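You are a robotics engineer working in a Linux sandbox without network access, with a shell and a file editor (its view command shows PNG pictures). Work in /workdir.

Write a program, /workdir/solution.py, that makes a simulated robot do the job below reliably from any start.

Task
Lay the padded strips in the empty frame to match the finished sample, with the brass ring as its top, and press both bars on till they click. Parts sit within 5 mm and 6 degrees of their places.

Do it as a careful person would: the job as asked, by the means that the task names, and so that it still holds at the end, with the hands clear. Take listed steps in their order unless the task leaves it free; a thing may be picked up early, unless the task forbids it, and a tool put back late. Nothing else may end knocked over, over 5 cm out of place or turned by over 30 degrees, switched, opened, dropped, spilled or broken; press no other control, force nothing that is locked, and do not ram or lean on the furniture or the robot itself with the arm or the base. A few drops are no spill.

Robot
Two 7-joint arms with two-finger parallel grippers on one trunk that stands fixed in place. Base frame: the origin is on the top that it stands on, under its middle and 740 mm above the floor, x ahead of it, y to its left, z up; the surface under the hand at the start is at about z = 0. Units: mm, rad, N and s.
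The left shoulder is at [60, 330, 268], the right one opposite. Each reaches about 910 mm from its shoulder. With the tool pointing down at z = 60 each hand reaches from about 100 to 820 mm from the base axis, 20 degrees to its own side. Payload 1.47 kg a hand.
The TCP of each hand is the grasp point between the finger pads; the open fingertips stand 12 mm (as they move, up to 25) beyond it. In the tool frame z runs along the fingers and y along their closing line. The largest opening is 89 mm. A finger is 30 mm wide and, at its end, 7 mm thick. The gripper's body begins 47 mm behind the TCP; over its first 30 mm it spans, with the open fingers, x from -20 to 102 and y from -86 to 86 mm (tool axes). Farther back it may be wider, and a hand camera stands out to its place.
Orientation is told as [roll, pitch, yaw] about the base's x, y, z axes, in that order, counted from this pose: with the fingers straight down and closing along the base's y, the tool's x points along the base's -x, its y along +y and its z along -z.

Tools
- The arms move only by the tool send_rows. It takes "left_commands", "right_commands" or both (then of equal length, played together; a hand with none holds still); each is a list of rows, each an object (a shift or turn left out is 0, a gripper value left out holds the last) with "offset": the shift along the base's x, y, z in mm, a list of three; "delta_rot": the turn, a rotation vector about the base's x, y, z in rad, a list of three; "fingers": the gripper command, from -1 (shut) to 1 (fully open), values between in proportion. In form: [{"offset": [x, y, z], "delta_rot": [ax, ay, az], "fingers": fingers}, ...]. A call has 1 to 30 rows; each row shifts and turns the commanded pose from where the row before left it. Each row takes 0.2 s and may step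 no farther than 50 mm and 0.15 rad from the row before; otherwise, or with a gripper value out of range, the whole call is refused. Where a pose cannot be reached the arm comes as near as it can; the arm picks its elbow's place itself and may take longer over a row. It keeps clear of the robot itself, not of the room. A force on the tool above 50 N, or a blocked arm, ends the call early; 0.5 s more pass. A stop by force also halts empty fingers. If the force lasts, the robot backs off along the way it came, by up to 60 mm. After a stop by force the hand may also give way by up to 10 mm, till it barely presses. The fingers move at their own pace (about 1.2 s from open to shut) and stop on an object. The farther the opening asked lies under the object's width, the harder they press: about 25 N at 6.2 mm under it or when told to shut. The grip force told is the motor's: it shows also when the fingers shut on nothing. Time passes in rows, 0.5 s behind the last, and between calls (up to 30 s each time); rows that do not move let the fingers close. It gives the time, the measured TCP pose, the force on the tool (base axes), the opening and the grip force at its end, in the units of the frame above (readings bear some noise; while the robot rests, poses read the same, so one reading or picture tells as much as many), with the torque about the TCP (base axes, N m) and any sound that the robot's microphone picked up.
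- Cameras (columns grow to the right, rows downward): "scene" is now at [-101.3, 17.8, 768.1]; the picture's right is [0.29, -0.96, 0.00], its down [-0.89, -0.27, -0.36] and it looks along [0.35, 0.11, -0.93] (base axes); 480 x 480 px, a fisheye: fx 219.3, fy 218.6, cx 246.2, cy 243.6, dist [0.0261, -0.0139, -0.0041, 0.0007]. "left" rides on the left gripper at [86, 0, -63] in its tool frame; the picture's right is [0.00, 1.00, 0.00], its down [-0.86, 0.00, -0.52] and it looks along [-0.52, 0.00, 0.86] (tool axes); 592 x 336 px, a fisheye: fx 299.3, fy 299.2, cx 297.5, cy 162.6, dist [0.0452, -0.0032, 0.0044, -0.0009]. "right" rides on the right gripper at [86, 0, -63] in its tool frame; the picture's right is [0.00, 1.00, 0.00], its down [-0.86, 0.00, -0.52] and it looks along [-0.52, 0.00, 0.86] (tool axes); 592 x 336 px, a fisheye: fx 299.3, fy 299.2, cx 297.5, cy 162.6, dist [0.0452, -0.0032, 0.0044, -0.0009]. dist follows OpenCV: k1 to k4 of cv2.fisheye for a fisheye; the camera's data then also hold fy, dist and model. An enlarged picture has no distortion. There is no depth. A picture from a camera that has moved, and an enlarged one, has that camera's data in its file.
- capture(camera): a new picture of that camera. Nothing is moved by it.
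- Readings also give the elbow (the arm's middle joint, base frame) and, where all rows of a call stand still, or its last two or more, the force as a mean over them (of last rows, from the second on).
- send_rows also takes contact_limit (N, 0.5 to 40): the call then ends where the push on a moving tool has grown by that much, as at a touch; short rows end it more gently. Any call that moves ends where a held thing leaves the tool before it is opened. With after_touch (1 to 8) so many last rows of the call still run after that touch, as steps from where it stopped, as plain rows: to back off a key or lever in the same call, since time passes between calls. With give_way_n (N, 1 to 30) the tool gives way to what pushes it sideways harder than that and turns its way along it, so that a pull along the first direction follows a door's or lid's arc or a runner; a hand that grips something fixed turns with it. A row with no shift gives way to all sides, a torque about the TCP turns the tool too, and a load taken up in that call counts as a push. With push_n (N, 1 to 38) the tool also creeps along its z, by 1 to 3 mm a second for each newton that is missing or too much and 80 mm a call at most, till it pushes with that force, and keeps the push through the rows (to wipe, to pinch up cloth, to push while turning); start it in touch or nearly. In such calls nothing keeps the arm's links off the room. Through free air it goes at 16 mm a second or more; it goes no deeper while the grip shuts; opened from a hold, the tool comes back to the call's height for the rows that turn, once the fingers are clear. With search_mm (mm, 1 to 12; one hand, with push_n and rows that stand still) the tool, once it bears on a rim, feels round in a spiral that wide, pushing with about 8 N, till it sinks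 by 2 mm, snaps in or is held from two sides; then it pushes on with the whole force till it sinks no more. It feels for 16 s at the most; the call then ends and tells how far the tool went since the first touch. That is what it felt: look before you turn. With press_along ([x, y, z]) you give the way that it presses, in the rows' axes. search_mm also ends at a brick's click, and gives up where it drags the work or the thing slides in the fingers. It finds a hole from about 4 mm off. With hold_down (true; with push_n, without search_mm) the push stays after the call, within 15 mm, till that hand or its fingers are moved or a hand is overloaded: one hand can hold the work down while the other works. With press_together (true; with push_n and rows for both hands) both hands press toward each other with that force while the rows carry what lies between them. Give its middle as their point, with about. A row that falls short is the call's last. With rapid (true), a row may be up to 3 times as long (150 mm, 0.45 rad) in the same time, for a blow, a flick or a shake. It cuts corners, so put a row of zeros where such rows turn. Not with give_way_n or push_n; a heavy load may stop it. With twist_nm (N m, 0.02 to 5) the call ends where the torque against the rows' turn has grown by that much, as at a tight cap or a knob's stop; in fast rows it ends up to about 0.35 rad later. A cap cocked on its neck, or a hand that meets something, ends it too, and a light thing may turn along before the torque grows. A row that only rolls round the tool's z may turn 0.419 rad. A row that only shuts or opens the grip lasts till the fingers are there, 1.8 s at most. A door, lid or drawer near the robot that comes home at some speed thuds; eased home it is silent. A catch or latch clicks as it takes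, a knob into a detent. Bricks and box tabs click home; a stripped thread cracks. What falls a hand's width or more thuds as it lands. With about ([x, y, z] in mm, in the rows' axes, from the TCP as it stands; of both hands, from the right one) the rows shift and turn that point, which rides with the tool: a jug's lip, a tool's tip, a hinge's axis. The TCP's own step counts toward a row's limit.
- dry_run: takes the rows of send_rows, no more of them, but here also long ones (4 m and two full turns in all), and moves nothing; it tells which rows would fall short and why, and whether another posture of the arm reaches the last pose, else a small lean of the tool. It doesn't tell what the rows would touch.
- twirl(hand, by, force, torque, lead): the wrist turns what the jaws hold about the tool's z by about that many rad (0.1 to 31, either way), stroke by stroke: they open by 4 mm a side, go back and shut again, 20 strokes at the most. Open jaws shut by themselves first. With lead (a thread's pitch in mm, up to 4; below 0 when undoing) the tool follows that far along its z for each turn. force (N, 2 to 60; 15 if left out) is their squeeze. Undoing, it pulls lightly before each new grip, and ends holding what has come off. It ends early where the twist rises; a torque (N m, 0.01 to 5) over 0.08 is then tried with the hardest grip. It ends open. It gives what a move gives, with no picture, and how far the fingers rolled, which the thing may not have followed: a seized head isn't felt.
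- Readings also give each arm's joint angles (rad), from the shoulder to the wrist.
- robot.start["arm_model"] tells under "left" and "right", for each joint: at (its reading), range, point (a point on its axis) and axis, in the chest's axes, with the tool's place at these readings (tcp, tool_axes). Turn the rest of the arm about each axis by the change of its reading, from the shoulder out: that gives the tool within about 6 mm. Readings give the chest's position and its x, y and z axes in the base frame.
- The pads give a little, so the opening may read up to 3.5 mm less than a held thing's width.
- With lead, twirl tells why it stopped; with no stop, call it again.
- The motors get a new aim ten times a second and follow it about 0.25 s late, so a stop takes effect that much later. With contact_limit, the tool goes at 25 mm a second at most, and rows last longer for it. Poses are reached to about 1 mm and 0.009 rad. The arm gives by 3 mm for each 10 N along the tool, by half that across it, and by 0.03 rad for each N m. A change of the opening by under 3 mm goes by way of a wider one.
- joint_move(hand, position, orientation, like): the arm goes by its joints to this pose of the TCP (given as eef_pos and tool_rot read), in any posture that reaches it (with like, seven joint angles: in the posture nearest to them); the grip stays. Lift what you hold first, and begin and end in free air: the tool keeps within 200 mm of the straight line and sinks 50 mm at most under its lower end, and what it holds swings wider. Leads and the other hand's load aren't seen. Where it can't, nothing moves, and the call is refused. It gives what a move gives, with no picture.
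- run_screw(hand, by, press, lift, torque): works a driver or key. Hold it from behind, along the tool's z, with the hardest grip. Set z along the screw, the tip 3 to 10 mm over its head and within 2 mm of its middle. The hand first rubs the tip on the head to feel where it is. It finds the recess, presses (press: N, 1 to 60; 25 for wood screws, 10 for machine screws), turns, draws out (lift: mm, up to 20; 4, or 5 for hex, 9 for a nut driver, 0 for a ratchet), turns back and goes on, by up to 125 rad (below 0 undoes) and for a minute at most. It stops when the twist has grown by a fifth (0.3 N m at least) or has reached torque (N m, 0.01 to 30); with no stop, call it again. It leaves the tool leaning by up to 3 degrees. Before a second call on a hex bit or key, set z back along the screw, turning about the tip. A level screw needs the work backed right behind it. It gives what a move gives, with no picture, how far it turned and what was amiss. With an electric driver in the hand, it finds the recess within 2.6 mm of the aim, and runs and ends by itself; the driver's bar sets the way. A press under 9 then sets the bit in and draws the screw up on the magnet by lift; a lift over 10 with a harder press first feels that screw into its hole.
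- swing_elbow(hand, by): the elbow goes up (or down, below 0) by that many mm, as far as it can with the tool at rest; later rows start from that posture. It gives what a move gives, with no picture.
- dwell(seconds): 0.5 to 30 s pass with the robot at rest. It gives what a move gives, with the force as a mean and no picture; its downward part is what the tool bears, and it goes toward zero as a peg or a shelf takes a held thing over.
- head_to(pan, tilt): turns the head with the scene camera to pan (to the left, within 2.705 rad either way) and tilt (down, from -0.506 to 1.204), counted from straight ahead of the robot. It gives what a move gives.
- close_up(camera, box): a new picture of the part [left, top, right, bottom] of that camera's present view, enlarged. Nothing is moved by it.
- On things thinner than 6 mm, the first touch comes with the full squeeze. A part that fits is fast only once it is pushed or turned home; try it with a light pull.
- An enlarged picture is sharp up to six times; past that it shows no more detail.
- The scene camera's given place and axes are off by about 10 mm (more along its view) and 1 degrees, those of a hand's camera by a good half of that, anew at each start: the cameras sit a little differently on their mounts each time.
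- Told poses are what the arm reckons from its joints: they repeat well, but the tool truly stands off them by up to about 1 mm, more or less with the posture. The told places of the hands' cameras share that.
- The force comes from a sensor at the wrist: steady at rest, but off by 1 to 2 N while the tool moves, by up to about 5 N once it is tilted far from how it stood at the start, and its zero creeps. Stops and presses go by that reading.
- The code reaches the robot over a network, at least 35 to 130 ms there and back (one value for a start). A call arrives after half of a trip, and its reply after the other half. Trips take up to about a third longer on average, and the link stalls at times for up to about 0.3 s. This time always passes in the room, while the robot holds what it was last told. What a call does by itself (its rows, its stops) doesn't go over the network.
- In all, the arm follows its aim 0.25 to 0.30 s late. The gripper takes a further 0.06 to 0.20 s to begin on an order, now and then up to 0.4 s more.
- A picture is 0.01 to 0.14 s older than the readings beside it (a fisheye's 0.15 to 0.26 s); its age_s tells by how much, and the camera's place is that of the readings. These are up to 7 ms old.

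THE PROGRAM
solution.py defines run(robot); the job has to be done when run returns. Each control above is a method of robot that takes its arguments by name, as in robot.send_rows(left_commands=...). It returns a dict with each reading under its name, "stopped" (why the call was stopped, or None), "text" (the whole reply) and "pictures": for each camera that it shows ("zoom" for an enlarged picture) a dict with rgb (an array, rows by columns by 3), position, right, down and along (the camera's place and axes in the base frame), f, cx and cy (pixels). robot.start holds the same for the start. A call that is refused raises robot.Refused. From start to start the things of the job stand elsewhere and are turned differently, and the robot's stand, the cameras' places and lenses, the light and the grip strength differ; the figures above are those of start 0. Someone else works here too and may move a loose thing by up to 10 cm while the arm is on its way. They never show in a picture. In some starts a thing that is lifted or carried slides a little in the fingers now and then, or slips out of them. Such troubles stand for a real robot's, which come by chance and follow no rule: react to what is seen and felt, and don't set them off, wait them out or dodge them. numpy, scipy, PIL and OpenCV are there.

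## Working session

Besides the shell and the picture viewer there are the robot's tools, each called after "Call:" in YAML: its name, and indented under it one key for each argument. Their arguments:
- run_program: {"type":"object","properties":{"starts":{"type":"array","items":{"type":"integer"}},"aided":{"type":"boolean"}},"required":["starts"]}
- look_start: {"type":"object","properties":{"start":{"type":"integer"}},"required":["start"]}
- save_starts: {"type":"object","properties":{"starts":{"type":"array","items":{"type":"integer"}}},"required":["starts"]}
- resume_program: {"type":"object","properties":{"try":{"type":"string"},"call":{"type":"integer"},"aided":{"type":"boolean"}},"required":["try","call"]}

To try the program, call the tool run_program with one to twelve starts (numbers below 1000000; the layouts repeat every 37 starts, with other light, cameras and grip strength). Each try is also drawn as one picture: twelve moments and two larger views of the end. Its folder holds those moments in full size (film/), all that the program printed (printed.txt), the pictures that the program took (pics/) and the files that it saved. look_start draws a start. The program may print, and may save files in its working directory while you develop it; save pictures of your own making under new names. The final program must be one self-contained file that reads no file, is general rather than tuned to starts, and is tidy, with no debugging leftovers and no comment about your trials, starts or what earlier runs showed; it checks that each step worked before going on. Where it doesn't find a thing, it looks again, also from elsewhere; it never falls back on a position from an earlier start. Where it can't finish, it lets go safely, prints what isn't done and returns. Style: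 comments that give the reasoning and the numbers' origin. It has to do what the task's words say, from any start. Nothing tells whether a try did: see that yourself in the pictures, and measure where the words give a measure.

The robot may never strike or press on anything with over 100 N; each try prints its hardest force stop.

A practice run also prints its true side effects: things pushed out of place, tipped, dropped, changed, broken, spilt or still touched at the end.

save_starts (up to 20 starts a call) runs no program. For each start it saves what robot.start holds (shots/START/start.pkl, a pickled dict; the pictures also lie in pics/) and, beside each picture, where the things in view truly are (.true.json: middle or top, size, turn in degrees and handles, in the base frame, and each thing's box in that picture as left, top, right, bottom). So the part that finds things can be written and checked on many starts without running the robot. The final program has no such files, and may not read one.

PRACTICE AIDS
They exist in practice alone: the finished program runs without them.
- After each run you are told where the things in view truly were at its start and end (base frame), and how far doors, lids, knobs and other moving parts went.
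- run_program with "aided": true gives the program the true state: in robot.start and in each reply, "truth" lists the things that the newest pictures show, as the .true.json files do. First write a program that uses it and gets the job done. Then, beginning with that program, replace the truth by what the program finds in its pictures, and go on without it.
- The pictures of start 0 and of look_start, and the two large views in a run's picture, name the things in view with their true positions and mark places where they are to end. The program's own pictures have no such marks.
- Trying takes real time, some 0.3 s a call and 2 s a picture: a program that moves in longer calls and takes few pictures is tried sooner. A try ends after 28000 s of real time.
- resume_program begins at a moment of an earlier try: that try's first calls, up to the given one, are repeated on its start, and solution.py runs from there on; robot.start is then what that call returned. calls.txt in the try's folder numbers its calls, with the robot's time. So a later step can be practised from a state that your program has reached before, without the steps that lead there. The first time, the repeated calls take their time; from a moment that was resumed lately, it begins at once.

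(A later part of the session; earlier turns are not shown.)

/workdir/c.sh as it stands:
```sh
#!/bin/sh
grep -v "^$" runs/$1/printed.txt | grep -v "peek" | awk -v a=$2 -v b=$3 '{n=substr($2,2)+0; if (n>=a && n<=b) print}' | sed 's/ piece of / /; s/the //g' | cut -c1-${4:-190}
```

```bash
cd /workdir; sed -n 400,760p src/e_job.py
```

```text
        toward = (tool.p - middle) * (1, 1, 0)
        return [Pose(middle + share * toward, R) for share in (0, 0.4, 0.8)]

    def way_in(self, arm, part, held):
        """A pose to look at the frame from and the pose that lays the part, or None."""
        ways = []
        for tool in self.slot_tools(part, held):
            # The same hand must reach where it presses the part afterward.
            presses = [Pose(tool.p + tool.R[:, 0] * (held.p[0] + along), tool.R)
                       for along in (0, PEG_ALONG, -PEG_ALONG)[:3 if part.is_bar else 1]]
            poses = self.overlooks(tool) + [tool, lifted(tool, 40)] + presses
            q, gaps = arm.feasible(poses, part.size[1] + 8, NO_LOAD)
            for i in range(3):
                if min(gaps[3:].min(), gaps[i] - 5) > 0:
                    cost = np.abs(q[i] - arm.q).max() + i + max(0, 25 - gaps[3]) / 10
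                    ways.append((cost, poses[i], tool))
        return min(ways, key=lambda way: way[0])[1:] if ways else None

    @staticmethod
    def holds(part, pose, skew):
        """The ways to take the part from above with the fingers turned by skew, and their costs.

        Each is a grasp that has no arm yet.
        """
        up = np.abs(pose.R[2]).argmax()
        # A part that isn't upright is taken by its face and backing, so that it can be tipped.
        ways = [(pose, 1 if up == 2 else 2)]
        if up == 2 and part.is_square:
            ways.append((pose @ Pose.flat(0, 0, 0, np.pi / 2), 1))
        elif upright(pose) and part.size[0] < 75:
            ways.append((pose, 0))
        # A bar's hard cap must lie wholly between the pads or, upside down, well under the tips.
        depth = CAP + 2 if part.is_bar and up == 2 else DEPTH if upright(pose) else DEEP
        # 5 mm at each finger; where they didn't get down, on the part or beside it, less or more.
        room = (10, 7, 14)[len(part.failed) % 3]
        for (pose, closing), flip in itertools.product(ways, (1, -1)):
            z, y = pose.R[:, up] * np.sign(pose.R[2, up]), flip * pose.R[:, closing]
            top = Pose(pose.p + z * part.half[up], np.array([np.cross(y, z), y, z]).T)
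            half, width = part.half[3 - up - closing], part.width(pose.R) if closing else part.size[0]
            opening = room + min(width / np.cos(skew) + 30 * np.tan(skew),
                                 width * np.cos(skew) + 2 * half * np.sin(skew))
            # The camera sees 68 mm along a held part on its own side; the end must show.
            best = min(0, 68 - half)
            offsets = {best, *(s * max(0, half - 14) for s in (-1, -0.6, -0.3, 0.3, 0.6, 1))}
            for offset, lean, twist in itertools.product(offsets, LEANS, {skew, -skew}):
                square, tool = (lifted(top @ Pose((offset, 0, -depth), turn(Z, a) @ turn(Y, lean) @ DOWN),
                                       fingertip(width)) for a in (0, twist))
                plain = (lean == skew == 0 and closing == 1 and upright(pose)
                         and -0.3 * half <= offset - best <= (half < 50) * 0.3 * half)
                # Fingers that shut askew turn the part square to them, more or less.
                yield (abs(offset - best) / 15 + abs(lean) * 10 + 2 * (closing == 0),
                       Grasp(None, part, tool, square.inv() @ pose, width, min(opening, 89), plain, skew > 0))

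    def crowding(self, part, tools, openings):
        """For each of the hand's poses, a cost of coming near other parts, or too near the table."""
        near = [(p.pose, -p.half, p.half) for p in self.parts if p.pose and p is not part]
        balls = np.array([np.column_stack([tool(hand[:, :3]), hand[:, 3]])
                          for tool, hand in zip(tools, map(hand_balls, openings))])
        return (2 * np.maximum(0, 4 - box_gaps(balls, near))
                + 100 * ((balls[..., 2] - balls[..., 3]).min(1) < 2))

    def best_grasp(self, part, pose=None, skews=(0, 0.3, 0.6)):
        """The best way to take the part as it lies, or None; askew only if no other is left."""
        costs, grasps = zip(*self.holds(part, pose or part.pose, skews[0]))
        tools, ranked = [g.tool for g in grasps], []
        costs = costs + self.crowding(part, tools, [g.opening for g in grasps])
        for arm in self.arms:
            q, gaps = arm.feasible(tools + [lifted(t, 45) for t in tools], grasps[0].opening, NO_LOAD)
            gaps = gaps.reshape(2, -1).min(0)
            for i in np.flatnonzero(gaps > 0):
                failed = sum(g.arm is arm and np.linalg.norm(g.tool.p - tools[i].p) < 15
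                             and np.trace(g.tool.R.T @ tools[i].R) > 2.96 for g in part.failed)
                ranked.append((costs[i] + 20 * failed + np.abs(q[i] - arm.q).max() + 2 * arm.parked
                               + np.interp(gaps[i], (0, 3, 20), (20, 4, 0)), arm, grasps[i]))
        # Putting it down to take it anew is worth a cost of 25.
        best = (80, None)
        for cost, arm, grasp in sorted(ranked, key=lambda r: r[0]):
            if cost >= best[0]:
                break
            direct = grasp.direct and self.way_in(arm, part, grasp.held) is not None
            if cost + 25 * (not direct) < best[0]:
                best = (cost + 25 * (not direct),
                        replace(grasp, arm=arm, direct=direct, tool=lifted(grasp.tool, arm.tip_error),
                                held=grasp.held.shifted(Z * arm.tip_error)))
        return self.best_grasp(part, pose, skews[1:]) if best[1] is None and skews[1:] else best[1]

    def take(self, part):
        """Grips the part and lifts it clear, unless it lies close enough to its place to be pushed."""
        whole = self.measure(part)
        grasp, near_home = self.best_grasp(part), self.nearly_home(part)
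        # Where two pushes haven't put it right, it is taken out again.
        part.pushes += near_home
        near_home = near_home and part.pushes % 3 > 0
        if grasp is None or (len(part.failed) > 2 and not near_home):
            self.shove(part)
            return
        # With an end hidden it could be the other strip of its colour: it's put out in the open.
        arm, grasp.direct = grasp.arm, grasp.direct and whole
        self.approach(grasp, part)
        if near_home:
            if not part.is_bar:
                self.push_home(arm, part)
            self.press_home(arm, part, arm.clicks)
            return
        if not arm.feel(grasp.tool):
            part.failed.append(grasp)
            raise Trouble(f"the fingers didn't get down beside {part}")
        arm.settle(grasp.tool, 0.6)
        arm.grip(0)
        note("grip", arm.hand, arm.pose, want=grasp.tool.p, width=arm.opening, direct=grasp.direct, skew=grasp.slid)
        # The opening reads about 0.2 mm under the size, so it tells a strip's width from its height.
        gripped, part.felt = arm.opening, None
        if abs(gripped + 0.2 - grasp.width) > (2.0 if grasp.width > 30 or grasp.width == STEM else 0.9):
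            part.misgrips += 1
            part.fell |= part.is_bar
            widths = [w for w in map(part.width, part.rolls)
                      if abs(gripped + 0.2 - w) < (2.0 if w == STEM else 0.4)]
            if (part.misgrips < 2 + len(widths) and not grasp.slid) or gripped < STEM - 2:
                part.felt = widths[0] if widths else None
                arm.grip(grasp.opening)
                raise Trouble(f"the fingers shut to {gripped:.1f} mm on {part}")
            # It lies aslant, then. On bare table it will come to lie on one of its faces.
            grasp.width, grasp.slid, grasp.direct = gripped, True, False
        part.misgrips = 0
        # The pads have put it midway between them.
        held = arm.pose.inv() @ grasp.tool @ grasp.held
        grasp.held = Pose(held.p * (1, 0, 1), grasp.held.R)
        arm.load = load_of(part, grasp.held)
        self.holding = grasp
        lowest = (arm.pose(arm.load[:, :3])[:, 2] - arm.load[:, 3]).min()
        arm.move(arm.aim.shifted(Z * 12), arm.aim.shifted(Z * max(20, CLUTTER + 18 - lowest)), step=15)
        self.still_held(grasp, part)

    def shove(self, part):
        """Pushes a part that can't be gripped by 35 mm toward more room, with the shut fingers."""
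        level, half = part.footprint()
        room, pushes = self.room(~self.occupied(part)), []
        outline = box_points(-half * (1, 1, 0), half * (1, 1, 0), 5)
        spots = [(s * X, 0) for s in (1, -1)] + [(s * Y, at) for s in (1, -1) for at in (-0.7, 0, 0.7)]
        for (way, at), yaw, lean in itertools.product(spots, np.arange(8) * np.pi / 4, LEANS):
            R = turn(Z, yaw) @ turn(Y, lean) @ DOWN
            # The shut fingertips measure 30 by 14 mm. They go down 4 mm behind it, half-way.
            tips = box_points((-15, -7, fingertip(0)), (15, 7, fingertip(0))) @ R.T
            back = np.abs(way) @ half + (tips @ way).max() + 4
            start = level @ Pose(X * at * half[0] - way * back - Z * tips[:, 2].min(), R)
            ahead = self.chart.at(room, level(outline + 35 * way))
            pushes.append((start, level.R @ way * 39, 10 * abs(lean) - np.minimum(ahead, 25).mean()))
        starts, ways, costs = zip(*pushes)
        costs, ranked = costs + self.crowding(part, starts, [0] * len(starts)), []
        for arm in self.arms:
            poses = [*starts, *(s.shifted(Z * 45) for s in starts), *map(Pose.shifted, starts, ways)]
            gaps = arm.feasible(poses, 0)[1].reshape(3, -1).min(0)
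            ranked += [(costs[i] - min(gaps[i], 10) + 20 * near_any(starts[i].p, part.shoved), i, arm)
                       for i in np.flatnonzero(gaps > 0)]
        part.failed.clear()
        if not ranked:
            part.doubts += 1
            raise Trouble(f"no hand can get at {part}")
        _, i, arm = min(ranked, key=lambda r: r[0])
        start = lifted(starts[i], arm.tip_error)
        note("shove", arm.hand, start, way=ways[i], cost=_)
        part.shoved.append(start.p)
        arm.grip(0)
        arm.travel(start.shifted(Z * 45))
        if arm.feel(start):
            # A strip slides at under 1 N; more means that it has met something.
            arm.feel(start.shifted(ways[i]), 3.0)
            part.pose = part.pose.shifted((arm.pose.p - start.p) * (0.9, 0.9, 0))
        arm.move(arm.aim.shifted(-0.1 * ways[i]), arm.aim.shifted(Z * 50 - 0.1 * ways[i]))
        arm.grip(32)

    def free_table(self, points):
        """Which of the points are clear of the furniture and of the robot's white feet."""
        free = points[..., 0] > 0
        for arm in self.arms:
            free &= np.linalg.norm((points - arm.shoulder)[..., :2], axis=-1) > 70
        for pose, low, high in self.furniture:
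            free &= box_distance(pose.inv()(points), low, high) > 5
        return free

    def occupied(self, part):
        """The chart's cells that the frame, the other loose parts, furniture or robot stand on."""
        chart = self.chart
        taken = ~self.free_table(chart.points) | chart.within(Pose(), np.array([50, 50]))
        taken |= chart.within(self.frame, np.array([OUTER, RING + 15]), 10)
        for other in self.left_over():
            if other.pose and other is not part:
                taken |= chart.within(*other.footprint(), 5)
        return taken

    @staticmethod
    def room(free):
        """For each of the chart's cells, how far it is to the nearest one that isn't free."""
        cells = cv2.distanceTransform(np.pad(free, 1).astype(np.uint8), cv2.DIST_L2, 5)
        return cells[1:-1, 1:-1] * Chart.CELL

    def approach(self, grasp, part):
        """To 45 mm short of the grasp."""
        arm, above = grasp.arm, lifted(grasp.tool, 45)
        try:
            if np.abs(arm.postures([above])[0][0] - arm.q).max() > 0.5:
                arm.travel(above)
            arm.move(above, opening=grasp.opening)
        except Trouble:
            part.failed.append(grasp)
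            raise
        if abs(arm.opening - grasp.opening) > 1.5:
            arm.grip(grasp.opening)

    def let_go(self, part, pose):
        self.holding.arm.load, self.holding, part.pose = NO_LOAD, None, pose
        part.failed, part.mirages, part.searched, part.facing = [], [], 1.0, np.zeros(2)

    def still_held(self, grasp, part):
        if grasp.arm.opening < grasp.width - 5:
            raise Trouble(f"{part} slipped out of the fingers")

    def in_hand(self, grasp, part, view):
        """Measures how the held part sits: between the pads it can only slide and pitch."""
        tool, best = grasp.arm.pose, (0, grasp.held)
        # Its edges can't be told against another part of its colour.
        view = copy.copy(view)
        for other in self.parts:
            if other is not part and other.pose and kind(other) == kind(part):
                pose = self.frame @ other.slot if other.done else other.pose
                view.block_box(pose, -other.half - 3, other.half + 3)
        for along in sorted(np.arange(-198, 199, 9), key=abs):
            guess = grasp.held @ Pose(X * along)
            if abs(guess.p[0]) < part.half[0] + 10 and best[0] < 0.55:
                # Most often it sits as it was taken, so that is believed more readily.
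                for belief, depth, pitch in ((1.0, 0.3, 0.004), (0.8, 2.5, 0.08)):
                    fit = fit_part([view], part, tool @ guess, (5, 0.5, depth, 0.002, pitch, 0.005),
                                   (5, 2.5, 1))
                    # The end under the camera tells the place well; the far one only roughly.
                    near, far = fit.ends[::1 if guess.R[0, 0] > 0 else -1]
                    sure = (fit.score * top_agrees(view, part, fit.pose) * belief
                            * (near if near >= 0 else far / 2) * (0.8 if along else 1))
                    best = max(best, (sure, tool.inv() @ fit.pose), key=lambda b: b[0])
        note("in hand", grasp.held, best[1], sure=best[0])
        dump("hand", [view], part, tool @ grasp.held, tool=tool)
        return best

    def free_spots(self, grasp, part, axes):
        """Where the held part, turned to axes and any yaw, can be put: (x, y, yaw, tool), best first."""
        arm, chart, free = grasp.arm, self.chart, ~self.occupied(part)
        # Closing fills in the places of the parts that have been taken away since.
        room = np.maximum(*(self.room(free & (cv2.morphologyEx(
            np.uint8(chart.like[ground] > 0.5), cv2.MORPH_CLOSE, chart.disc(22)) > 0))
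            for ground in ("wood", "tray")))
        balls = np.vstack([hand_balls(grasp.width + 8), arm.load])
        # Close to the robot the hands can hardly turn, and the floor there passes for the table.
        places = chart.points[::12, ::12][room[::12, ::12] > 30] * (1, 1, 0)
        places, spots = places[places[:, 0] > 240], []
        for yaw in np.arange(0, 2 * np.pi, np.pi / 8):
            tool = part.resting(0, 0, turn(Z, yaw) @ axes, 0) @ grasp.held.inv()
            centres = tool(balls[:, :3])
            low = centres[:, 2] - balls[:, 3] < CLUTTER
            spare = (chart.at(room, places[:, None] + centres[low]) - balls[low, 3]).min(1)
            # The chart is good to about 10 mm.
            spots += [(np.linalg.norm(p - arm.pose.p) / 200 + np.linalg.norm(p - self.frame.p) / 100
                       - min(s, 45) / 8 + 5 * near_any(p, part.put),
                       *p[:2], yaw, tool.shifted(p)) for p, s in zip(places, spare) if s > 12]
        spots = sorted(spots, key=lambda spot: spot[0])[:900]
        if not spots:
            return []
        q, gaps = arm.feasible([spot[-1].shifted(Z * up) for up in (0, 65) for spot in spots],
                               grasp.width + 8)
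        order = sorted(np.flatnonzero(gaps.reshape(2, -1).min(0) > 12),
                       key=lambda i: spots[i][0] + np.abs(q[i] - arm.q).max())
        return [spots[i][1:] for i in order]

    def set_down(self, grasp, part):
        """Puts the part where it can be taken better, tipping it a quarter turn toward upright."""
        arm, up = grasp.arm, np.abs(part.pose.R[2]).argmax()
        y, z = grasp.held.R[1].round(), np.eye(3)[up] * np.sign(part.pose.R[2, up])
        level = np.array([np.cross(y, z), y, z])
        # Rolled about x, the face that looks along +y or -y comes up.
        way = 0 if upright(part.pose) or grasp.slid else level[1, 2] or 1
        spots = self.free_spots(grasp, part, turn(X, way * TIPPED) @ level)
        grasp.tries += 1
        if not spots:
            raise Trouble(f"there is no room to put {part} down")

        def outcome(spot):
            return part.resting(*spot[:2], turn(Z, spot[2]) @ turn(X, way * np.pi / 2) @ level, 0)

        def handy(spot):
            again = self.best_grasp(part, outcome(spot), skews=(0,))
            return again and again.direct

        placers = [a for a in self.arms if self.way_in(a, part, Pose(Z * 28, DOWN))]
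        likely = [spot for spot in spots
                  if any(270 < np.hypot(*(spot[:2] - a.shoulder[:2])) < 660 for a in placers)]
        spot = next(filter(handy, likely[:8]), (likely or spots)[0])
        tool = spot[-1]
        note("set down", np.array(spot[:3]), tool, way=way)
        part.put.append(outcome(spot).p)
        arm.travel(tool.shifted(Z * 65))
        self.still_held(grasp, part)
        if arm.feel(tool.shifted(Z * (TRAY + 8)), 3.0, step=5):
            arm.feel(tool.shifted(Z * -6), 2.0, step=2)
        if grasp.slid or arm.pose.p[2] > tool.p[2] + TRAY + 4:
            # If it hangs aslant, its lower end touches first; 8 N turn it level between the pads.
            arm.feel(tool.shifted(Z * -6), 8.0)
        note("down", arm.pose, want=tool.p, force=arm.force)
        if arm.pose.p[2] > tool.p[2] + TRAY + 8 and not grasp.slid:
            raise Trouble(f"{part} met something above the table")
        arm.grip(grasp.width + (4.5 if way else 8))
        self.let_go(part, outcome(spot))
        part.fell |= bool(way or grasp.slid)
        if way:
            part.facing = part.pose.R[:2, 2]
            # Loosened, it leans back on the upper finger, which rolls it over its edge.
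            arm.move(arm.aim.shifted(turn(Z, spot[2]) @ Y * -way * SWEEP + 2 * Z), step=4)
        arm.move(lifted(arm.aim, 20), lifted(arm.aim, 20).shifted(Z * 50), step=20)
        peek(arm, part)

    # ------------------------------------------------------------------------ laying

    def over_frame(self, grasp, part):
        """Carries the part over the frame and measures both; gives the pose that lays it."""
        arm = grasp.arm
        for _ in range(3):
            way = self.way_in(arm, part, grasp.held)
            if way is None:
                break
            arm.travel(way[0])
            self.still_held(grasp, part)
            view, hover = arm.look(), arm.aim
            held = self.check_hold(grasp, part, view)
            if held is None:
                part.doubts += 1
                grasp.slid, grasp.direct = True, False
                raise Trouble(f"{part} doesn't sit in the fingers as it was taken")
            grasp.held, arm.load = held, load_of(part, held)
            # Held near its end, the hand's own small turns would swing the other end too far.
            if abs(held.p[0]) > 0.7 * part.half[0] + 2:
                break
            view.block_box(hover @ held, -part.half - 2, part.half + 2)
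            if self.check_frame(arm, view):
                note("frame", self.frame)
                return max(self.slot_tools(part, held), key=lambda t: t.R[:, 1] @ way[1].R[:, 1])
        grasp.direct = False
        raise Trouble(f"{part} can't be laid as it is held, or the frame isn't where it was")

    def check_hold(self, grasp, part, view):
        """How the part sits in the hand, or None. A slide is believed once two views show it."""
        arm, hover, pale = grasp.arm, grasp.arm.aim, part.colour in CHECKS
        asides = [hover.shifted(hover.R @ by) for by in
                  ((110, 0, 0), (0, 150, 0), (0, -150, 0), (70, 0, 0), (0, 0, -80))]
        poses = [p for p, gap in zip(asides, arm.feasible(asides, arm.opening)[1]) if gap > 5]
        # Pale cloth in the hand's shadow hardly shows against the felt, so it isn't tried there.
        poses = [None] * (not pale) + poses
        # One that has pitched between the pads still fits a level hold by about 0.55.
        need = 0.3 if pale else max(0.3, 0.62 - 0.1 * part.doubts)
        seen, best = [grasp.held], (need, None)
        for k, pose in enumerate(poses):
            if pose:
                arm.move(pose)
                view = arm.look()
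            self.still_held(grasp, part)
```

```bash
cd /workdir; sed -n 760,1041p src/e_job.py
```

```text
            self.still_held(grasp, part)
            sure, held = self.in_hand(grasp, part, view)
            if sure > 0.3:
                if any(abs(held.p[0] - other.p[0]) < 3 for other in seen):
                    best = max(best, (sure, held), key=lambda b: b[0])
                seen.append(held)
            if best[1] and best[0] > (0.6 if pale else 0.75) - 0.05 * k:
                break
        return best[1]

    def room_for_tips(self, grasp, tool):
        """How far over the pose tool the fingertips stay just above the strips that lie there."""
        reach = fingertip(grasp.width) + grasp.arm.tip_error
        tips = tool([(x, s * (grasp.width / 2 + 3.5), reach) for x in (-15, 15) for s in (1, -1)])
        over_strips = any(box_distance((self.frame @ p.slot).inv()(tips)[:, :2], -p.half[:2],
                                       p.half[:2]).min() < 2 for p in self.parts if p.done)
        return (TOP + 1.0 - tips[:, 2].min()) * over_strips

    def free_sides(self, part):
        """The ways along and across a strip's place in which nothing has been laid yet."""
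        away, axis = self.frame.R @ self.lay @ (-1, 1, 0), self.frame.R @ part.slot.R[:, 0]
        return axis * (axis @ away), away - axis * (axis @ away)

    def lay_strip(self, grasp, part):
        arm = grasp.arm
        home = self.over_frame(grasp, part)
        rise = max(1.2, self.room_for_tips(grasp, home))
        along, across = self.free_sides(part)
        against_rail = (self.frame.R @ part.slot.p) @ across > INNER - WIDE
        # After a misfit it starts farther off, to sweep home whatever stuck out into its place;
        # but toward a rail's pegs there are only 5.5 mm, so the middle of that is tried first.
        aside, by_pegs = ((ASIDE, 2.9), (9, 2), (16, 4.2))[part.misfits % 3]
        by_along, by_across = (way * (by_pegs if against_rail and abs(way @ self.frame.R[:, 1]) > 0.5 else aside)
                               for way in (along, across))
        note("lay", home, rise=rise, tight=against_rail, aside=aside)
        start = home.shifted(by_along + by_across)
        arm.move(start.shifted(Z * 60), start.shifted(Z * (HIGH + 8)))
        part.misfits += 1
        if against_rail:
            # The gap is hardly wider than the strip. The rail is lower than the strips, so this
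            # one is first slid against them over it; then its leading end is dipped, to meet
            # the end rail while the other end still clears the one opposite.
            step = RAIL - FLOOR
            high = self.lower(grasp, part, start.shifted(Z * step), max(rise - step, 2.5))
            level = home.shifted(by_along - OVERRUN * across + Z * (step + high))
            arm.move(level, step=2)
            arm.settle(level)
            note("level", arm.pose, want=level.p, force=arm.force)
            middle = Pose((self.frame @ part.slot).p)
            dipped = middle @ Pose(R=turn(np.cross(along, Z), DIP / part.half[0])) @ middle.inv() @ home
            # It no longer presses on its neighbours, or it would drag the frame along by them.
            end = dipped.shifted(Z * max(DIP + high - 0.5, self.room_for_tips(grasp, dipped))
                                 - 2 * OVERRUN * along)
            lag = (arm.aim.p - arm.pose.p) * (1, 1, 0)
            end = end.shifted(Z * self.lower(grasp, part, end.shifted(by_along + lag), 0))
        else:
            end = home.shifted(Z * self.lower(grasp, part, start, rise) - OVERRUN * (along + across))
        arm.move(end, step=2)
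        arm.settle(end)
        note("end", arm.pose, want=end.p, force=arm.force, turn=rotvec(end.R @ arm.pose.R.T))
        self.still_held(grasp, part)
        arm.grip(grasp.width + 7)
        self.let_go(part, self.frame @ part.slot)
        self.press_home(arm, part, arm.clicks)

    @staticmethod
    def lower(grasp, part, floor, height):
        """Lowers the held part to that height over the pose floor; gives the height it's left at."""
        arm = grasp.arm
        if arm.feel(floor.shifted(Z * height), 3.0):
            return height
        met = arm.pose.p[2] - floor.p[2]
        note("lower", arm.pose, met=met, force=arm.force)
        # Rails and strips stand 8 to 18 mm over the felt. A touch much lower than that only
        # means that the part hangs low in the fingers; a higher one, that it hangs aslant.
        if met > HIGH + 1:
            grasp.slid, grasp.direct = True, False
        if met > 4.5:
            raise Trouble(f"{part} met something {met:.1f} mm too high")
        return max(height, met + 1)

    def nearly_home(self, part):
        """Whether the part lies flat in its place, or a strip so near that a finger can't go between."""
        off = (self.frame @ part.slot).inv() @ part.pose
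        if not upright(off) or abs(off.p[2]) > 3:
            return False
        if part.is_bar:
            return np.abs(off.p).max() < 3 and abs(np.sin(off.yaw)) < 0.04
        along, across = np.array(self.free_sides(part)) @ (part.pose.p - self.frame(part.slot.p))
        skew = np.sin(2 * off.yaw) / 2 if part.is_square else np.sin(off.yaw)
        return -3 < along < part.half[0] and -3 < across < 25 and abs(skew) < 0.35

    def push_home(self, arm, part):
        """Pushes a strip into its place with the shut fingers, from the side and then the end."""
        along, across = self.free_sides(part)
        tool = max(self.slot_tools(part, Pose(Z * (fingertip(0) + HIGH / 2 - DEPTH), DOWN)),
                   key=lambda t: t.R[:, 1] @ arm.pose.R[:, 1]).shifted(Z * arm.tip_error)
        corners = part.pose(box_points(-part.half, part.half)) - self.frame(part.slot.p)
        # In line with an outermost strip there may stand a peg; the fingers pass outside it.
        outward = (self.frame.R @ part.slot.p) @ across
        past_peg = across * np.sign(outward) * 9 * (abs(outward) > INNER - WIDE)
        # The shut fingertips measure 14 by 30 mm.
        for way, half, finger, abreast in ((across, part.half[1], 7, along * (corners.mean(0) @ along)),
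                                           (along, part.half[0], 15, past_peg)):
            out = (corners @ way).max() - half
            if out > 1.5:
                end = tool.shifted(abreast + way * (half + finger - OVERRUN))
                start = end.shifted(way * (out + 4))
                note("push", start, out=out)
                arm.travel(lifted(start, 40))
                arm.grip(0)
                if arm.feel(start, 3.0):
                    arm.move(end, step=3)
                    arm.settle(end)
                elif out > 5:
                    # Less than that may be the error of the look alone.
                    raise Trouble(f"the fingers didn't get down beside {part}")
                peek(arm, part)
                arm.move(arm.aim.shifted(way * 2), lifted(arm.aim.shifted(way * 2), 40))

    def press(self, arm, point, newtons):
        """Presses on a point with the shut fingertips; gives how much higher it felt it."""
        touch = Pose(point + Z * (fingertip(0) + arm.tip_error), straight_down(arm.pose))
        above = lifted(touch, 14)
        if np.linalg.norm((arm.pose.p - touch.p)[:2]) > 2 or arm.opening > 2:
            arm.move(Pose((*arm.aim.p[:2], max(above.p[2], arm.aim.p[2] + 9)), arm.aim.R), above)
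            arm.grip(0)
        arm.feel(lifted(touch, -3 - 0.4 * newtons), newtons, step=2.0)
        note("press", newtons, high=arm.pose.p[2] - touch.p[2], force=arm.force)
        return arm.pose.p[2] - touch.p[2]

    def press_home(self, arm, part, clicks):
        """Presses on a part that lies in its place, and calls it done if it lies as it should."""
        place = self.frame @ part.slot
        if part.is_bar:
            # Free of the fingers, it centres itself on the pegs as it is pressed.
            for along, newtons in ((0, 10.0), (PEG_ALONG, 25.0), (-PEG_ALONG, 25.0), (0, 25.0)):
                proud = self.press(arm, place((along, 0, BAR[2] / 2 - SNAP)), newtons)
                part.clicked |= arm.clicks > clicks
                # Still on top of a peg, it isn't forced; but a click can jolt the hand back as far.
                if abs(proud) < 2 if part.clicked else abs(proud) > PEG - 3:
                    break
            if not part.clicked:
                print(f"no click was heard from {part}")
        else:
            # A light touch tells whether it lies on the felt; a firm one frees it if it's wedged.
            proud = self.press(arm, place(Z * HIGH / 2), 3.0)
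            if proud > 1.5:
                proud = self.press(arm, place(Z * HIGH / 2), 12.0)
        part.done = abs(proud) < 2
        arm.move(arm.aim.shifted(Z * 8), arm.aim.shifted(Z * 55), opening=32)
        if not part.done:
            part.fell |= part.is_bar
            raise Trouble(f"{part} doesn't lie flat in its place: its top is off by {proud:.1f} mm")
        part.pose = place

    def fit_bar(self, grasp, part):
        arm, clicks, part.clicked = grasp.arm, grasp.arm.clicks, False
        home = self.over_frame(grasp, part)
        middle = self.frame @ part.slot
        arm.move(home.shifted(Z * 50), home.shifted(Z * (PEG + 5)))
        # The pegs' chamfers catch it from 1.3 mm off. If it comes down on their tops instead,
        # it is tried that much to each side and turned each way, as along, across and yaw.
        for by in [(0, 0, 0), *(s * np.diag([1.4, 1.1, 0.014])[i] for i in (1, 0, 2) for s in (1, -1)),
                   *box_points((-1.6, -1.3, 0), (1.6, 1.3, 0))[::2]]:
            above = (slid(middle, by) @ middle.inv() @ home).shifted(Z * (PEG + 2.5))
            arm.move(arm.aim.shifted(Z * (above.p[2] - arm.aim.p[2])), above)
            arm.settle(above)
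            arm.feel(arm.aim.shifted(Z * -PEG), 8.0, step=1.5)
            note("on pegs", np.array(by), high=arm.pose.p[2] - home.p[2], force=arm.force)
            self.still_held(grasp, part)
            if arm.pose.p[2] - home.p[2] < PEG - 3:
                break
        else:
            raise Trouble(f"{part} doesn't find the pegs")
        arm.grip(grasp.width + 10)
        self.let_go(part, middle)
        self.press_home(arm, part, clicks)

    # ------------------------------------------------------------------------ the whole

    def prepare(self):
        """Reads the sample, finds the frame and the parts, and fits the cameras to them."""
        if not self.furniture:
            # Nothing is known of the room yet, but straight up from the start the way is free.
            for arm in self.arms:
                arm.joint_move(PARKED)
        self.read_the_sample()
        self.survey()
        if not self.spot_frame(self.chart):
            raise Trouble("the frame can't be found")
        first = self.frame
        for arm in sorted(self.arms, key=lambda a: -np.linalg.norm(a.shoulder - self.frame.p)):
            self.calibrate(arm)
            note("calibrated", arm.hand, self.frame, mount=arm.mount * (1, 1, 1, 100, 100, 100), tip=arm.tip_error)
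        # The frame, now known well, shows how far the scene camera's told place is off,
        # provided that it still stands where that camera first saw it.
        self.survey()
        seen = self.chart.find_frame()
        if seen and np.linalg.norm(first.p - seen[0].p) < 6 and np.linalg.norm(self.frame.p - first.p) < 40:
            off = self.frame.p - seen[0].p
            self.scene_mount[:3] += off @ self.chart.views[0].told.R
            self.sample = self.sample.shifted(off)
        else:
            self.spot_frame(self.chart)
        self.resurvey()
        self.ready = True
        save(self, "prep")

    def step(self):
        """The next thing to do, from what is known now."""
        grasp = self.holding
        if not self.ready:
            self.prepare()
        elif grasp is None:
            self.take(self.left_over()[0])
        elif not grasp.direct or grasp.tries > 1:
            # After two failures in one hold, the hold itself is in doubt.
            grasp.slid |= grasp.tries > 1
            self.set_down(grasp, grasp.part)
        else:
            grasp.tries += 1
            (self.fit_bar if grasp.part.is_bar else self.lay_strip)(grasp, grasp.part)

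    def left_over(self):
        return [part for part in self.parts if not part.done]

    def recover(self):
        """After trouble: a lost part is written off, and the hands go up out of the clutter."""
        grasp = self.holding
        if grasp:
            # Fingers that have lost their part need a moment to shut.
            grasp.arm.call("dwell", seconds=0.5)
            if grasp.arm.opening < grasp.width - 5:
                fell_at = grasp.arm.pose @ grasp.held
                self.let_go(grasp.part, Pose.flat(*fell_at.p[:2], 13, fell_at.yaw))
                grasp.part.fell = True
        for arm in self.arms:
            if arm.pose.p[2] < 95:
                arm.move(arm.aim.shifted(Z * (100 - arm.aim.p[2])), step=15, contact_limit=20)
            if not self.ready:
                # The scene camera is needed next.
                arm.park()

    def attempt(self, action):
        """Tells whether the action went through; if not, says why and makes the hands safe."""
        for next_action in (action, self.recover):
            try:
                next_action()
                return next_action is action
            except FAILURES as why:
                print(why)
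        return False

    def work(self):
        """Steps on until all is done, or until STEPS in a row have finished no part."""
        fruitless = 0
        while (self.left_over() or not self.ready) and fruitless < STEPS:
            before = len(self.left_over())
            self.attempt(self.step)
            fruitless += 1 if self.ready else STEPS / 4
            if len(self.left_over()) < before:
                fruitless = 0
                save(self, "p%02d" % (18 - len(self.left_over())))
                note("saved", 18 - len(self.left_over()), real=time.time() - T0)

    def release_here(self):
        """Lowers what is held onto whatever lies under it and lets go."""
        grasp, arm = self.holding, self.holding.arm
        arm.feel(Pose((*arm.aim.p[:2], 20), arm.aim.R), 3.0)
        arm.grip(grasp.width + 12)
        self.let_go(grasp.part, None)
        self.recover()

    def leave(self):
        """Puts down what is still held and takes both hands away."""
        if self.holding:
            self.attempt(lambda: self.set_down(self.holding, self.holding.part))
        if self.holding:
            self.attempt(self.release_here)
        for arm in self.arms:
            self.attempt(arm.park)
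```

```bash
cd /workdir; ls runs/036_start56 | head -50 | tr '\n' ' '; ls runs/036_start56/*.pkl | grep "/p" | tr '\n' ' '; tail -60 runs/036_start56/printed.txt | cut -c1-200; cat fake.py
```

```text
calls.txt d069_fit.pkl d079_hand.pkl d088_hand.pkl d1006_fit.pkl d1022_fit.pkl d102_fit.pkl d1038_fit.pkl d132_fit.pkl d149_fit.pkl d152_fit.pkl d159_fit.pkl d162_fit.pkl d168_fit.pkl d171_fit.pkl d184_fit.pkl d187_fit.pkl d206_fit.pkl d218_hand.pkl d239_fit.pkl d259_fit.pkl d266_hand.pkl d281_fit.pkl d288_hand.pkl d306_fit.pkl d316_hand.pkl d337_fit.pkl d348_hand.pkl d351_hand.pkl d392_fit.pkl d410_fit.pkl d420_hand.pkl d436_fit.pkl d444_hand.pkl d464_fit.pkl d471_hand.pkl d489_fit.pkl d499_hand.pkl d514_fit.pkl d522_hand.pkl d544_fit.pkl d552_hand.pkl d566_fit.pkl d592_fit.pkl d600_hand.pkl d603_hand.pkl d606_hand.pkl d624_fit.pkl d632_hand.pkl d643_fit.pkl runs/036_start56/p00.pkl runs/036_start56/p01.pkl runs/036_start56/p02.pkl runs/036_start56/p03.pkl runs/036_start56/p04.pkl runs/036_start56/p05.pkl runs/036_start56/p06.pkl runs/036_start56/p07.pkl runs/036_start56/p08.pkl runs/036_start56/p09.pkl runs/036_start56/p10.pkl runs/036_start56/p11.pkl runs/036_start56/p12.pkl runs/036_start56/p13.pkl runs/036_start56/p14.pkl runs/036_start56/p15.pkl runs/036_start56/p16.pkl runs/036_start56/p17.pkl runs/036_start56/prep.pkl 



























































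from off import *
class Fake:
    class Refused(Exception): pass
    def __init__(s): s.start={}
def job_of(path):
    j=load(Fake(),path); lib.JOB=j; return j
def parked(j):
    for a in j.arms:
        j.readings[a.hand+'_joint angles']=PARKED.copy(); t=a.tool_at(PARKED)
        j.readings[a.hand+'_eef_pos']=t.p; j.readings[a.hand+'_tool_rot']=Rotation.from_matrix(t.R@DOWN).as_euler('xyz'); j.readings[a.hand+'_gripper_width']=34; a.aim=t
```

```bash
cd /workdir; cat f1.py f8.py; cat r1.py r2.py x8.py
```

```text
from bm import *
import glob
def load_dump(run,name):
    run='runs/'+run
    files=sorted(glob.glob(run+'/pics/*.json')); base=sum(os.path.basename(f).startswith('000') for f in files)
    d=pickle.load(open(f'{run}/{name}.pkl','rb'))
    d['views']=[(files[n-(3-base)][:-5],p,R,clear) for n,p,R,clear in d['views']]
    return d
def show_frame(v,frame,reach=7):
    im=overlay(v); m=frame_edges(v,frame,reach)
    im=cv2.resize(im,None,fx=1.5,fy=1.5)
    for u in v.project(frame(m.tried)): cv2.circle(im,tuple((u*1.5).round().astype(int).tolist()),1,(255,0,0),-1)
    for u in m.found: cv2.circle(im,tuple((u*1.5).round().astype(int).tolist()),1,(0,255,0),-1)
    return im
if __name__=='__main__':
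    run=sys.argv[1]; ims=[]
    frame=Pose.flat(369,256.4,0,-1.57)
    for name in sys.argv[2:]:
        d=load_dump(run,name); v=views_of(d)[0]; f=fit_frame(v,frame); print(name,v.file,f and fmt(f))
        ims.append(show_frame(v,frame,3))
    cv2.imwrite('v/a.png',np.vstack([np.hstack(ims[i:i+2]) for i in range(0,len(ims),2)])[...,::-1])
# show the views of dumps
from f1 import *
run=sys.argv[1]; ims=[]
for name in sys.argv[2:]:
    d=load_dump(run,os.path.basename(glob.glob(f'runs/{run}/d{int(name):03d}_*.pkl')[0])[:-4])
    ims+=[overlay(v) for v in views_of(d)]
ims+=[ims[0]*0]*(-len(ims)%3)
cv2.imwrite('v/a.png',np.vstack([np.hstack(ims[i:i+3]) for i in range(0,len(ims),3)])[...,::-1])


def run(robot):
    global JOB
    job = JOB = Job(Spy(robot))
    job.work()
    job.leave()
    note("END", *job.left_over(), real=time.time() - T0)
    builtins.print('\n' * 3000)


def run(robot):
    global JOB
    job = JOB = load(Spy(robot), '/workdir/runs/RUN/PKL.pkl')
    job.work()
    job.leave()
    note("END", *job.left_over(), real=time.time() - T0)
    builtins.print('\n' * 3000)


def run(robot):
    global JOB
    job = JOB = Job(Spy(robot))
    rnd = np.random.default_rng(int(abs(robot.start["left_eef_pos"][0] + robot.start["right_eef_pos"][1]) * 10))
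    plan = {int(k): w for k, w in zip(rnd.choice(np.arange(9, 17), 2, replace=False), ("hover", "low"))}
    plan[int(rnd.integers(0, 2))] = "low"
    plan[int(rnd.integers(17, 19))] = "hover"
    note("PLAN", str(plan))
    def due(part, why):
        k = job.parts.index(part)
        return plan.get(k) == why and plan.pop(k)
    def drop(grasp, why):
        arm = grasp.arm
        arm.grip(grasp.width + 7); arm.call("dwell", seconds=0.5); arm.grip(0)
        note("DROP", grasp.part, why)
        peek(arm, grasp.part)
        job.still_held(grasp, grasp.part)
    oldlower, oldover = job.lower, job.over_frame
    def over(grasp, part):
        home = oldover(grasp, part); arm = grasp.arm
        if due(part, "hover"):
            if part.is_bar:
                mid = Pose((arm.aim @ grasp.held).p)
                for r in rnd.permutation([0.9, -0.9, 0.6, -0.6]):
                    to = (mid @ Pose(R=turn(arm.aim.R[:, 0], r)) @ mid.inv() @ arm.aim).shifted(Z * 10)
                    q, g = arm.feasible([to], 30)
                    if g[0] > 25 and np.abs(q[0] - arm.q).max() < 1.2: arm.move(to); break
            drop(grasp, "hover")
        return home
    def lower(grasp, part, floor, height):
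        if due(part, "low"):
            along, across = job.free_sides(part)
            if rnd.random() < 0.5: grasp.arm.move(grasp.arm.aim.shifted(along * 6 + across * 4))
            drop(grasp, "low")
        return oldlower(grasp, part, floor, height)
    job.lower, job.over_frame = lower, over
    job.work()
    job.leave()
    note("END", *job.left_over(), real=time.time() - T0)
    builtins.print('\n' * 3000)
```

```bash
cd /workdir; python3 - <<'E'
import re
s=open('f1.py').read()
s=s.replace("files=sorted(glob.glob(run+'/pics/*.json'));","files=sorted(glob.glob(run+'/pics/*.json'),key=lambda f:(int(os.path.basename(f).split('_')[0]),f));")
open('f1.py','w').write(s)
E
ls runs/036_start56/pics | tail -5; ./c.sh 036_start56 860 1100 200 | head -70
```

```text
980_left.png
985_left.json
985_left.png
997_left.json
997_left.png
1262 #862 locate a bar ('<347.1 144.8 9.0|0.000 0.000 2.348>', '225.00', '0.93', np.int64(1)) ('<347.1 147.1 13.0|0.000 0.000 2.346>', '225.00', '0.94', np.int64(1))
1267 #866    way <350.2 150.1 17.0|0.001 -0.000 2.353> belief=1.00 odds=1.00 o=0.79
1267 #866    way <349.0 149.7 20.8|0.685 -0.003 2.351> belief=0.50 odds=1.00 o=0.59
1267 #866    way <355.0 147.8 23.0|-0.910 0.003 2.352> belief=0.50 odds=1.00 o=0.61
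1267 #866 fit a bar <350.2 150.1 17.0|0.001 -0.000 2.353> q=0.91 L=225.00 o=0.79 e=[1 1] truth=None
1275 #870 grip right <381.6 118.5 43.2|-0.004 0.003 2.347> want=[381.6 118.5 43.4] width=25.90 direct=False skew=False
1276 #871 set down [350 120 2.4] <381.5 88.5 35.1|0.000 0.000 2.356> way=0
1282 #874 down <381.9 88.8 43.4|0.004 0.002 2.356> want=[381.5 88.5 35.1] force=[0.7 0.4 1]
1285 #876 look right z=170.00 slant=0.50 side=-0.45 across=0.50
1289 #879 locate a bar ('<346.3 115.2 9.0|0.000 0.000 2.353>', '225.00', '0.93', np.int64(1)) ('<346.6 115.8 13.0|0.000 0.000 2.353>', '225.00', '0.94', np.int64(1))
1294 #883    way <349.9 119.9 17.0|0.001 0.001 2.358> belief=1.00 odds=1.00 o=0.78
1294 #883    way <349.3 119.2 27.4|0.939 0.004 2.353> belief=0.50 odds=1.00 o=0.83
1294 #883    way <352.0 120.8 26.7|-0.720 0.008 2.356> belief=0.50 odds=1.00 o=0.80
1294 #883 fit a bar <349.9 119.9 17.0|0.001 0.001 2.358> q=0.90 L=225.00 o=0.78 e=[1 1] truth=None
1302 #887 grip right <381.2 88.4 43.3|0.002 0.009 2.358> want=[381.4 88.6 43.4] width=25.90 direct=False skew=False
1303 #888 set down [620 150 1.2] <602.9 108.7 34.9|0.000 0.000 1.178> way=0
1311 #891 down <603.0 109.0 35.9|-0.003 0.002 1.181> want=[602.9 108.7 34.9] force=[0.6 0.1 1.1]
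1314 #893 look right z=170.00 slant=0.50 side=-0.45 across=0.50
1322 #897 locate a bar ('<621.4 148.9 9.0|0.000 0.000 1.180>', '225.00', '0.92', np.int64(1)) ('<618.8 149.4 13.0|0.000 0.000 1.180>', '225.00', '0.91', np.int64(1))
1334 #904    way <620.5 149.7 9.0|-0.001 0.000 1.175> belief=1.00 odds=1.00 o=0.75
1334 #904    way <618.9 150.1 14.7|1.018 0.020 1.172> belief=0.50 odds=1.00 o=0.66
1334 #904    way <620.4 150.1 18.3|-1.143 -0.000 1.171> belief=0.50 odds=1.00 o=0.74
1334 #904 fit a bar <620.5 149.7 9.0|-0.001 0.000 1.175> q=0.94 L=225.00 o=0.75 e=[1 1] truth=None
1341 #908 grip left <637.9 190.7 34.0|-0.002 0.005 -1.972> want=[637.6 190.7 34.3] width=25.90 direct=False skew=False
1343 #909 set down [620 180 4.3] <637.1 221.3 33.8|0.000 0.000 -1.963> way=0
1350 #912 down <636.6 221.4 34.3|0.002 0.000 -1.965> want=[637.1 221.3 33.8] force=[0.6 0 0.5]
1353 #914 look left z=170.00 slant=0.50 side=0.45 across=0.50
1359 #918 locate a bar ('<619.6 179.3 9.0|0.000 0.000 1.171>', '225.00', '0.94', np.int64(1)) ('<620.6 176.2 13.0|0.000 0.000 1.172>', '225.00', '0.92', np.int64(1))
1366 #923    way <619.6 179.6 9.0|-0.000 0.000 1.173> belief=1.00 odds=1.00 o=0.79
1366 #923    way <618.9 179.6 10.3|1.142 0.002 1.176> belief=0.50 odds=1.00 o=0.40
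1366 #923    way <620.3 179.9 18.3|-1.145 -0.001 1.172> belief=0.50 odds=1.00 o=0.61
1366 #923 fit a bar <619.6 179.6 9.0|-0.000 0.000 1.173> q=0.94 L=225.00 o=0.79 e=[1 1] truth=None
1372 #926 grip left <637.0 220.8 34.4|-0.002 0.000 -1.971> want=[636.8 220.6 34.3] width=25.90 direct=False skew=False
1373 #927 set down [590 180 4.7] <590.0 224.8 34.4|0.000 0.000 -1.571> way=0
1381 #930 down <590.3 225.2 34.5|0.002 0.002 -1.576> want=[590 224.8 34.4] force=[0.5 0.1 0.5]
1384 #932 look left z=115.00 slant=0.50 side=0.00 across=0.50
1388 #935 locate a bar ('<589.8 180.2 9.0|0.000 0.000 1.561>', '225.00', '0.94', np.int64(1)) ('<591.9 179.3 13.0|0.000 0.000 1.560>', '225.00', '0.91', np.int64(1))
1393 #939    way <590.0 180.7 9.0|-0.000 0.001 1.563> belief=1.00 odds=1.00 o=0.79
1393 #939    way <589.3 180.0 10.3|1.142 0.003 1.567> belief=0.50 odds=1.00 o=0.40
1393 #939    way <590.8 182.3 11.4|-0.967 0.003 1.564> belief=0.50 odds=1.00 o=0.59
1393 #939 fit a bar <590.0 180.7 9.0|-0.000 0.001 1.563> q=0.95 L=225.00 o=0.79 e=[1 1] truth=None
1400 #942 grip left <590.8 225.2 34.2|-0.002 0.000 -1.579> want=[590.4 225.2 34.3] width=25.90 direct=False skew=False
1401 #943 set down [590 210 4.7] <590.0 254.5 34.2|0.000 0.000 -1.571> way=0
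1408 #946 down <590.4 254.8 34.3|-0.002 0.002 -1.571> want=[590 254.5 34.2] force=[0.2 0 0.2]
1411 #948 look left z=115.00 slant=0.50 side=0.00 across=0.50
1415 #951 locate a bar ('<589.9 209.0 9.0|0.000 0.000 1.565>', '225.00', '0.94', np.int64(1)) ('<592.0 208.3 13.0|0.000 0.000 1.563>', '225.00', '0.90', np.int64(1))
1420 #955    way <590.3 209.9 9.0|-0.000 0.002 1.566> belief=1.00 odds=1.00 o=0.77
1420 #955    way <589.6 209.6 10.3|1.142 0.003 1.569> belief=0.50 odds=1.00 o=0.38
1420 #955    way <591.0 209.4 10.3|-1.139 0.001 1.567> belief=0.50 odds=1.00 o=0.39
1420 #955 fit a bar <590.3 209.9 9.0|-0.000 0.002 1.566> q=0.94 L=225.00 o=0.77 e=[1 1] truth=None
1428 #959 grip left <590.5 254.0 34.2|0.000 -0.007 -1.574> want=[590.5 254.5 34.2] width=25.90 direct=False skew=False
1429 #960 set down [590 240 4.7] <590.0 283.9 34.5|0.000 0.000 -1.571> way=0
1436 #963 down <590.2 283.9 35.5|0.000 0.002 -1.569> want=[590 283.9 34.5] force=[0.4 0.3 -0.2]
1439 #965 look left z=115.00 slant=0.50 side=0.00 across=0.50
1443 #968 locate a bar ('<590.1 239.6 9.0|0.000 0.000 1.567>', '225.00', '0.94', np.int64(1)) ('<592.3 238.1 13.0|0.000 0.000 1.566>', '225.00', '0.91', np.int64(1))
1449 #972    way <590.5 240.3 9.0|-0.000 0.002 1.570> belief=1.00 odds=1.00 o=0.78
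1449 #972    way <589.8 239.9 10.3|1.142 0.002 1.572> belief=0.50 odds=1.00 o=0.41
1449 #972    way <591.3 239.9 10.3|-1.140 0.001 1.572> belief=0.50 odds=1.00 o=0.42
1449 #972 fit a bar <590.5 240.3 9.0|-0.000 0.002 1.570> q=0.95 L=225.00 o=0.78 e=[1 1] truth=None
1455 #975 grip left <590.7 284.9 34.7|-0.004 0.000 -1.571> want=[590.6 284.9 34.2] width=25.90 direct=False skew=False
1456 #976 set down [620 210 4.7] <620.0 254.6 34.7|0.000 0.000 -1.571> way=0
1465 #979 down <619.7 254.3 34.4|-0.002 0.000 -1.571> want=[620 254.6 34.7] force=[0.5 -0.1 0.3]
1468 #981 look left z=250.00 slant=0.50 side=0.00 across=0.46
1476 #985 locate a bar ('<620.9 208.5 9.0|0.000 0.000 1.574>', '225.00', '0.93', np.int64(1)) ('<619.0 208.0 13.0|0.000 0.000 1.570>', '225.00', '0.91', np.int64(1))
1481 #989    way <620.3 208.7 9.0|0.000 -0.003 1.569> belief=1.00 odds=1.00 o=0.76
1481 #989    way <618.7 205.1 17.5|0.866 -0.024 1.569> belief=0.50 odds=1.00 o=0.62
1481 #989    way <620.8 208.0 17.9|-0.955 -0.061 1.564> belief=0.50 odds=1.00 o=0.65
1481 #989 fit a bar <620.3 208.7 9.0|0.000 -0.003 1.569> q=0.93 L=225.00 o=0.76 e=[1 1] truth=None
1488 #993 grip left <620.7 164.1 34.7|-0.002 -0.003 1.574> want=[620.2 164.1 34.2] width=25.90 direct=False skew=False
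1490 #994 set down [620 240 1.6] <620.0 195.5 34.8|0.000 0.000 1.571> way=0
```

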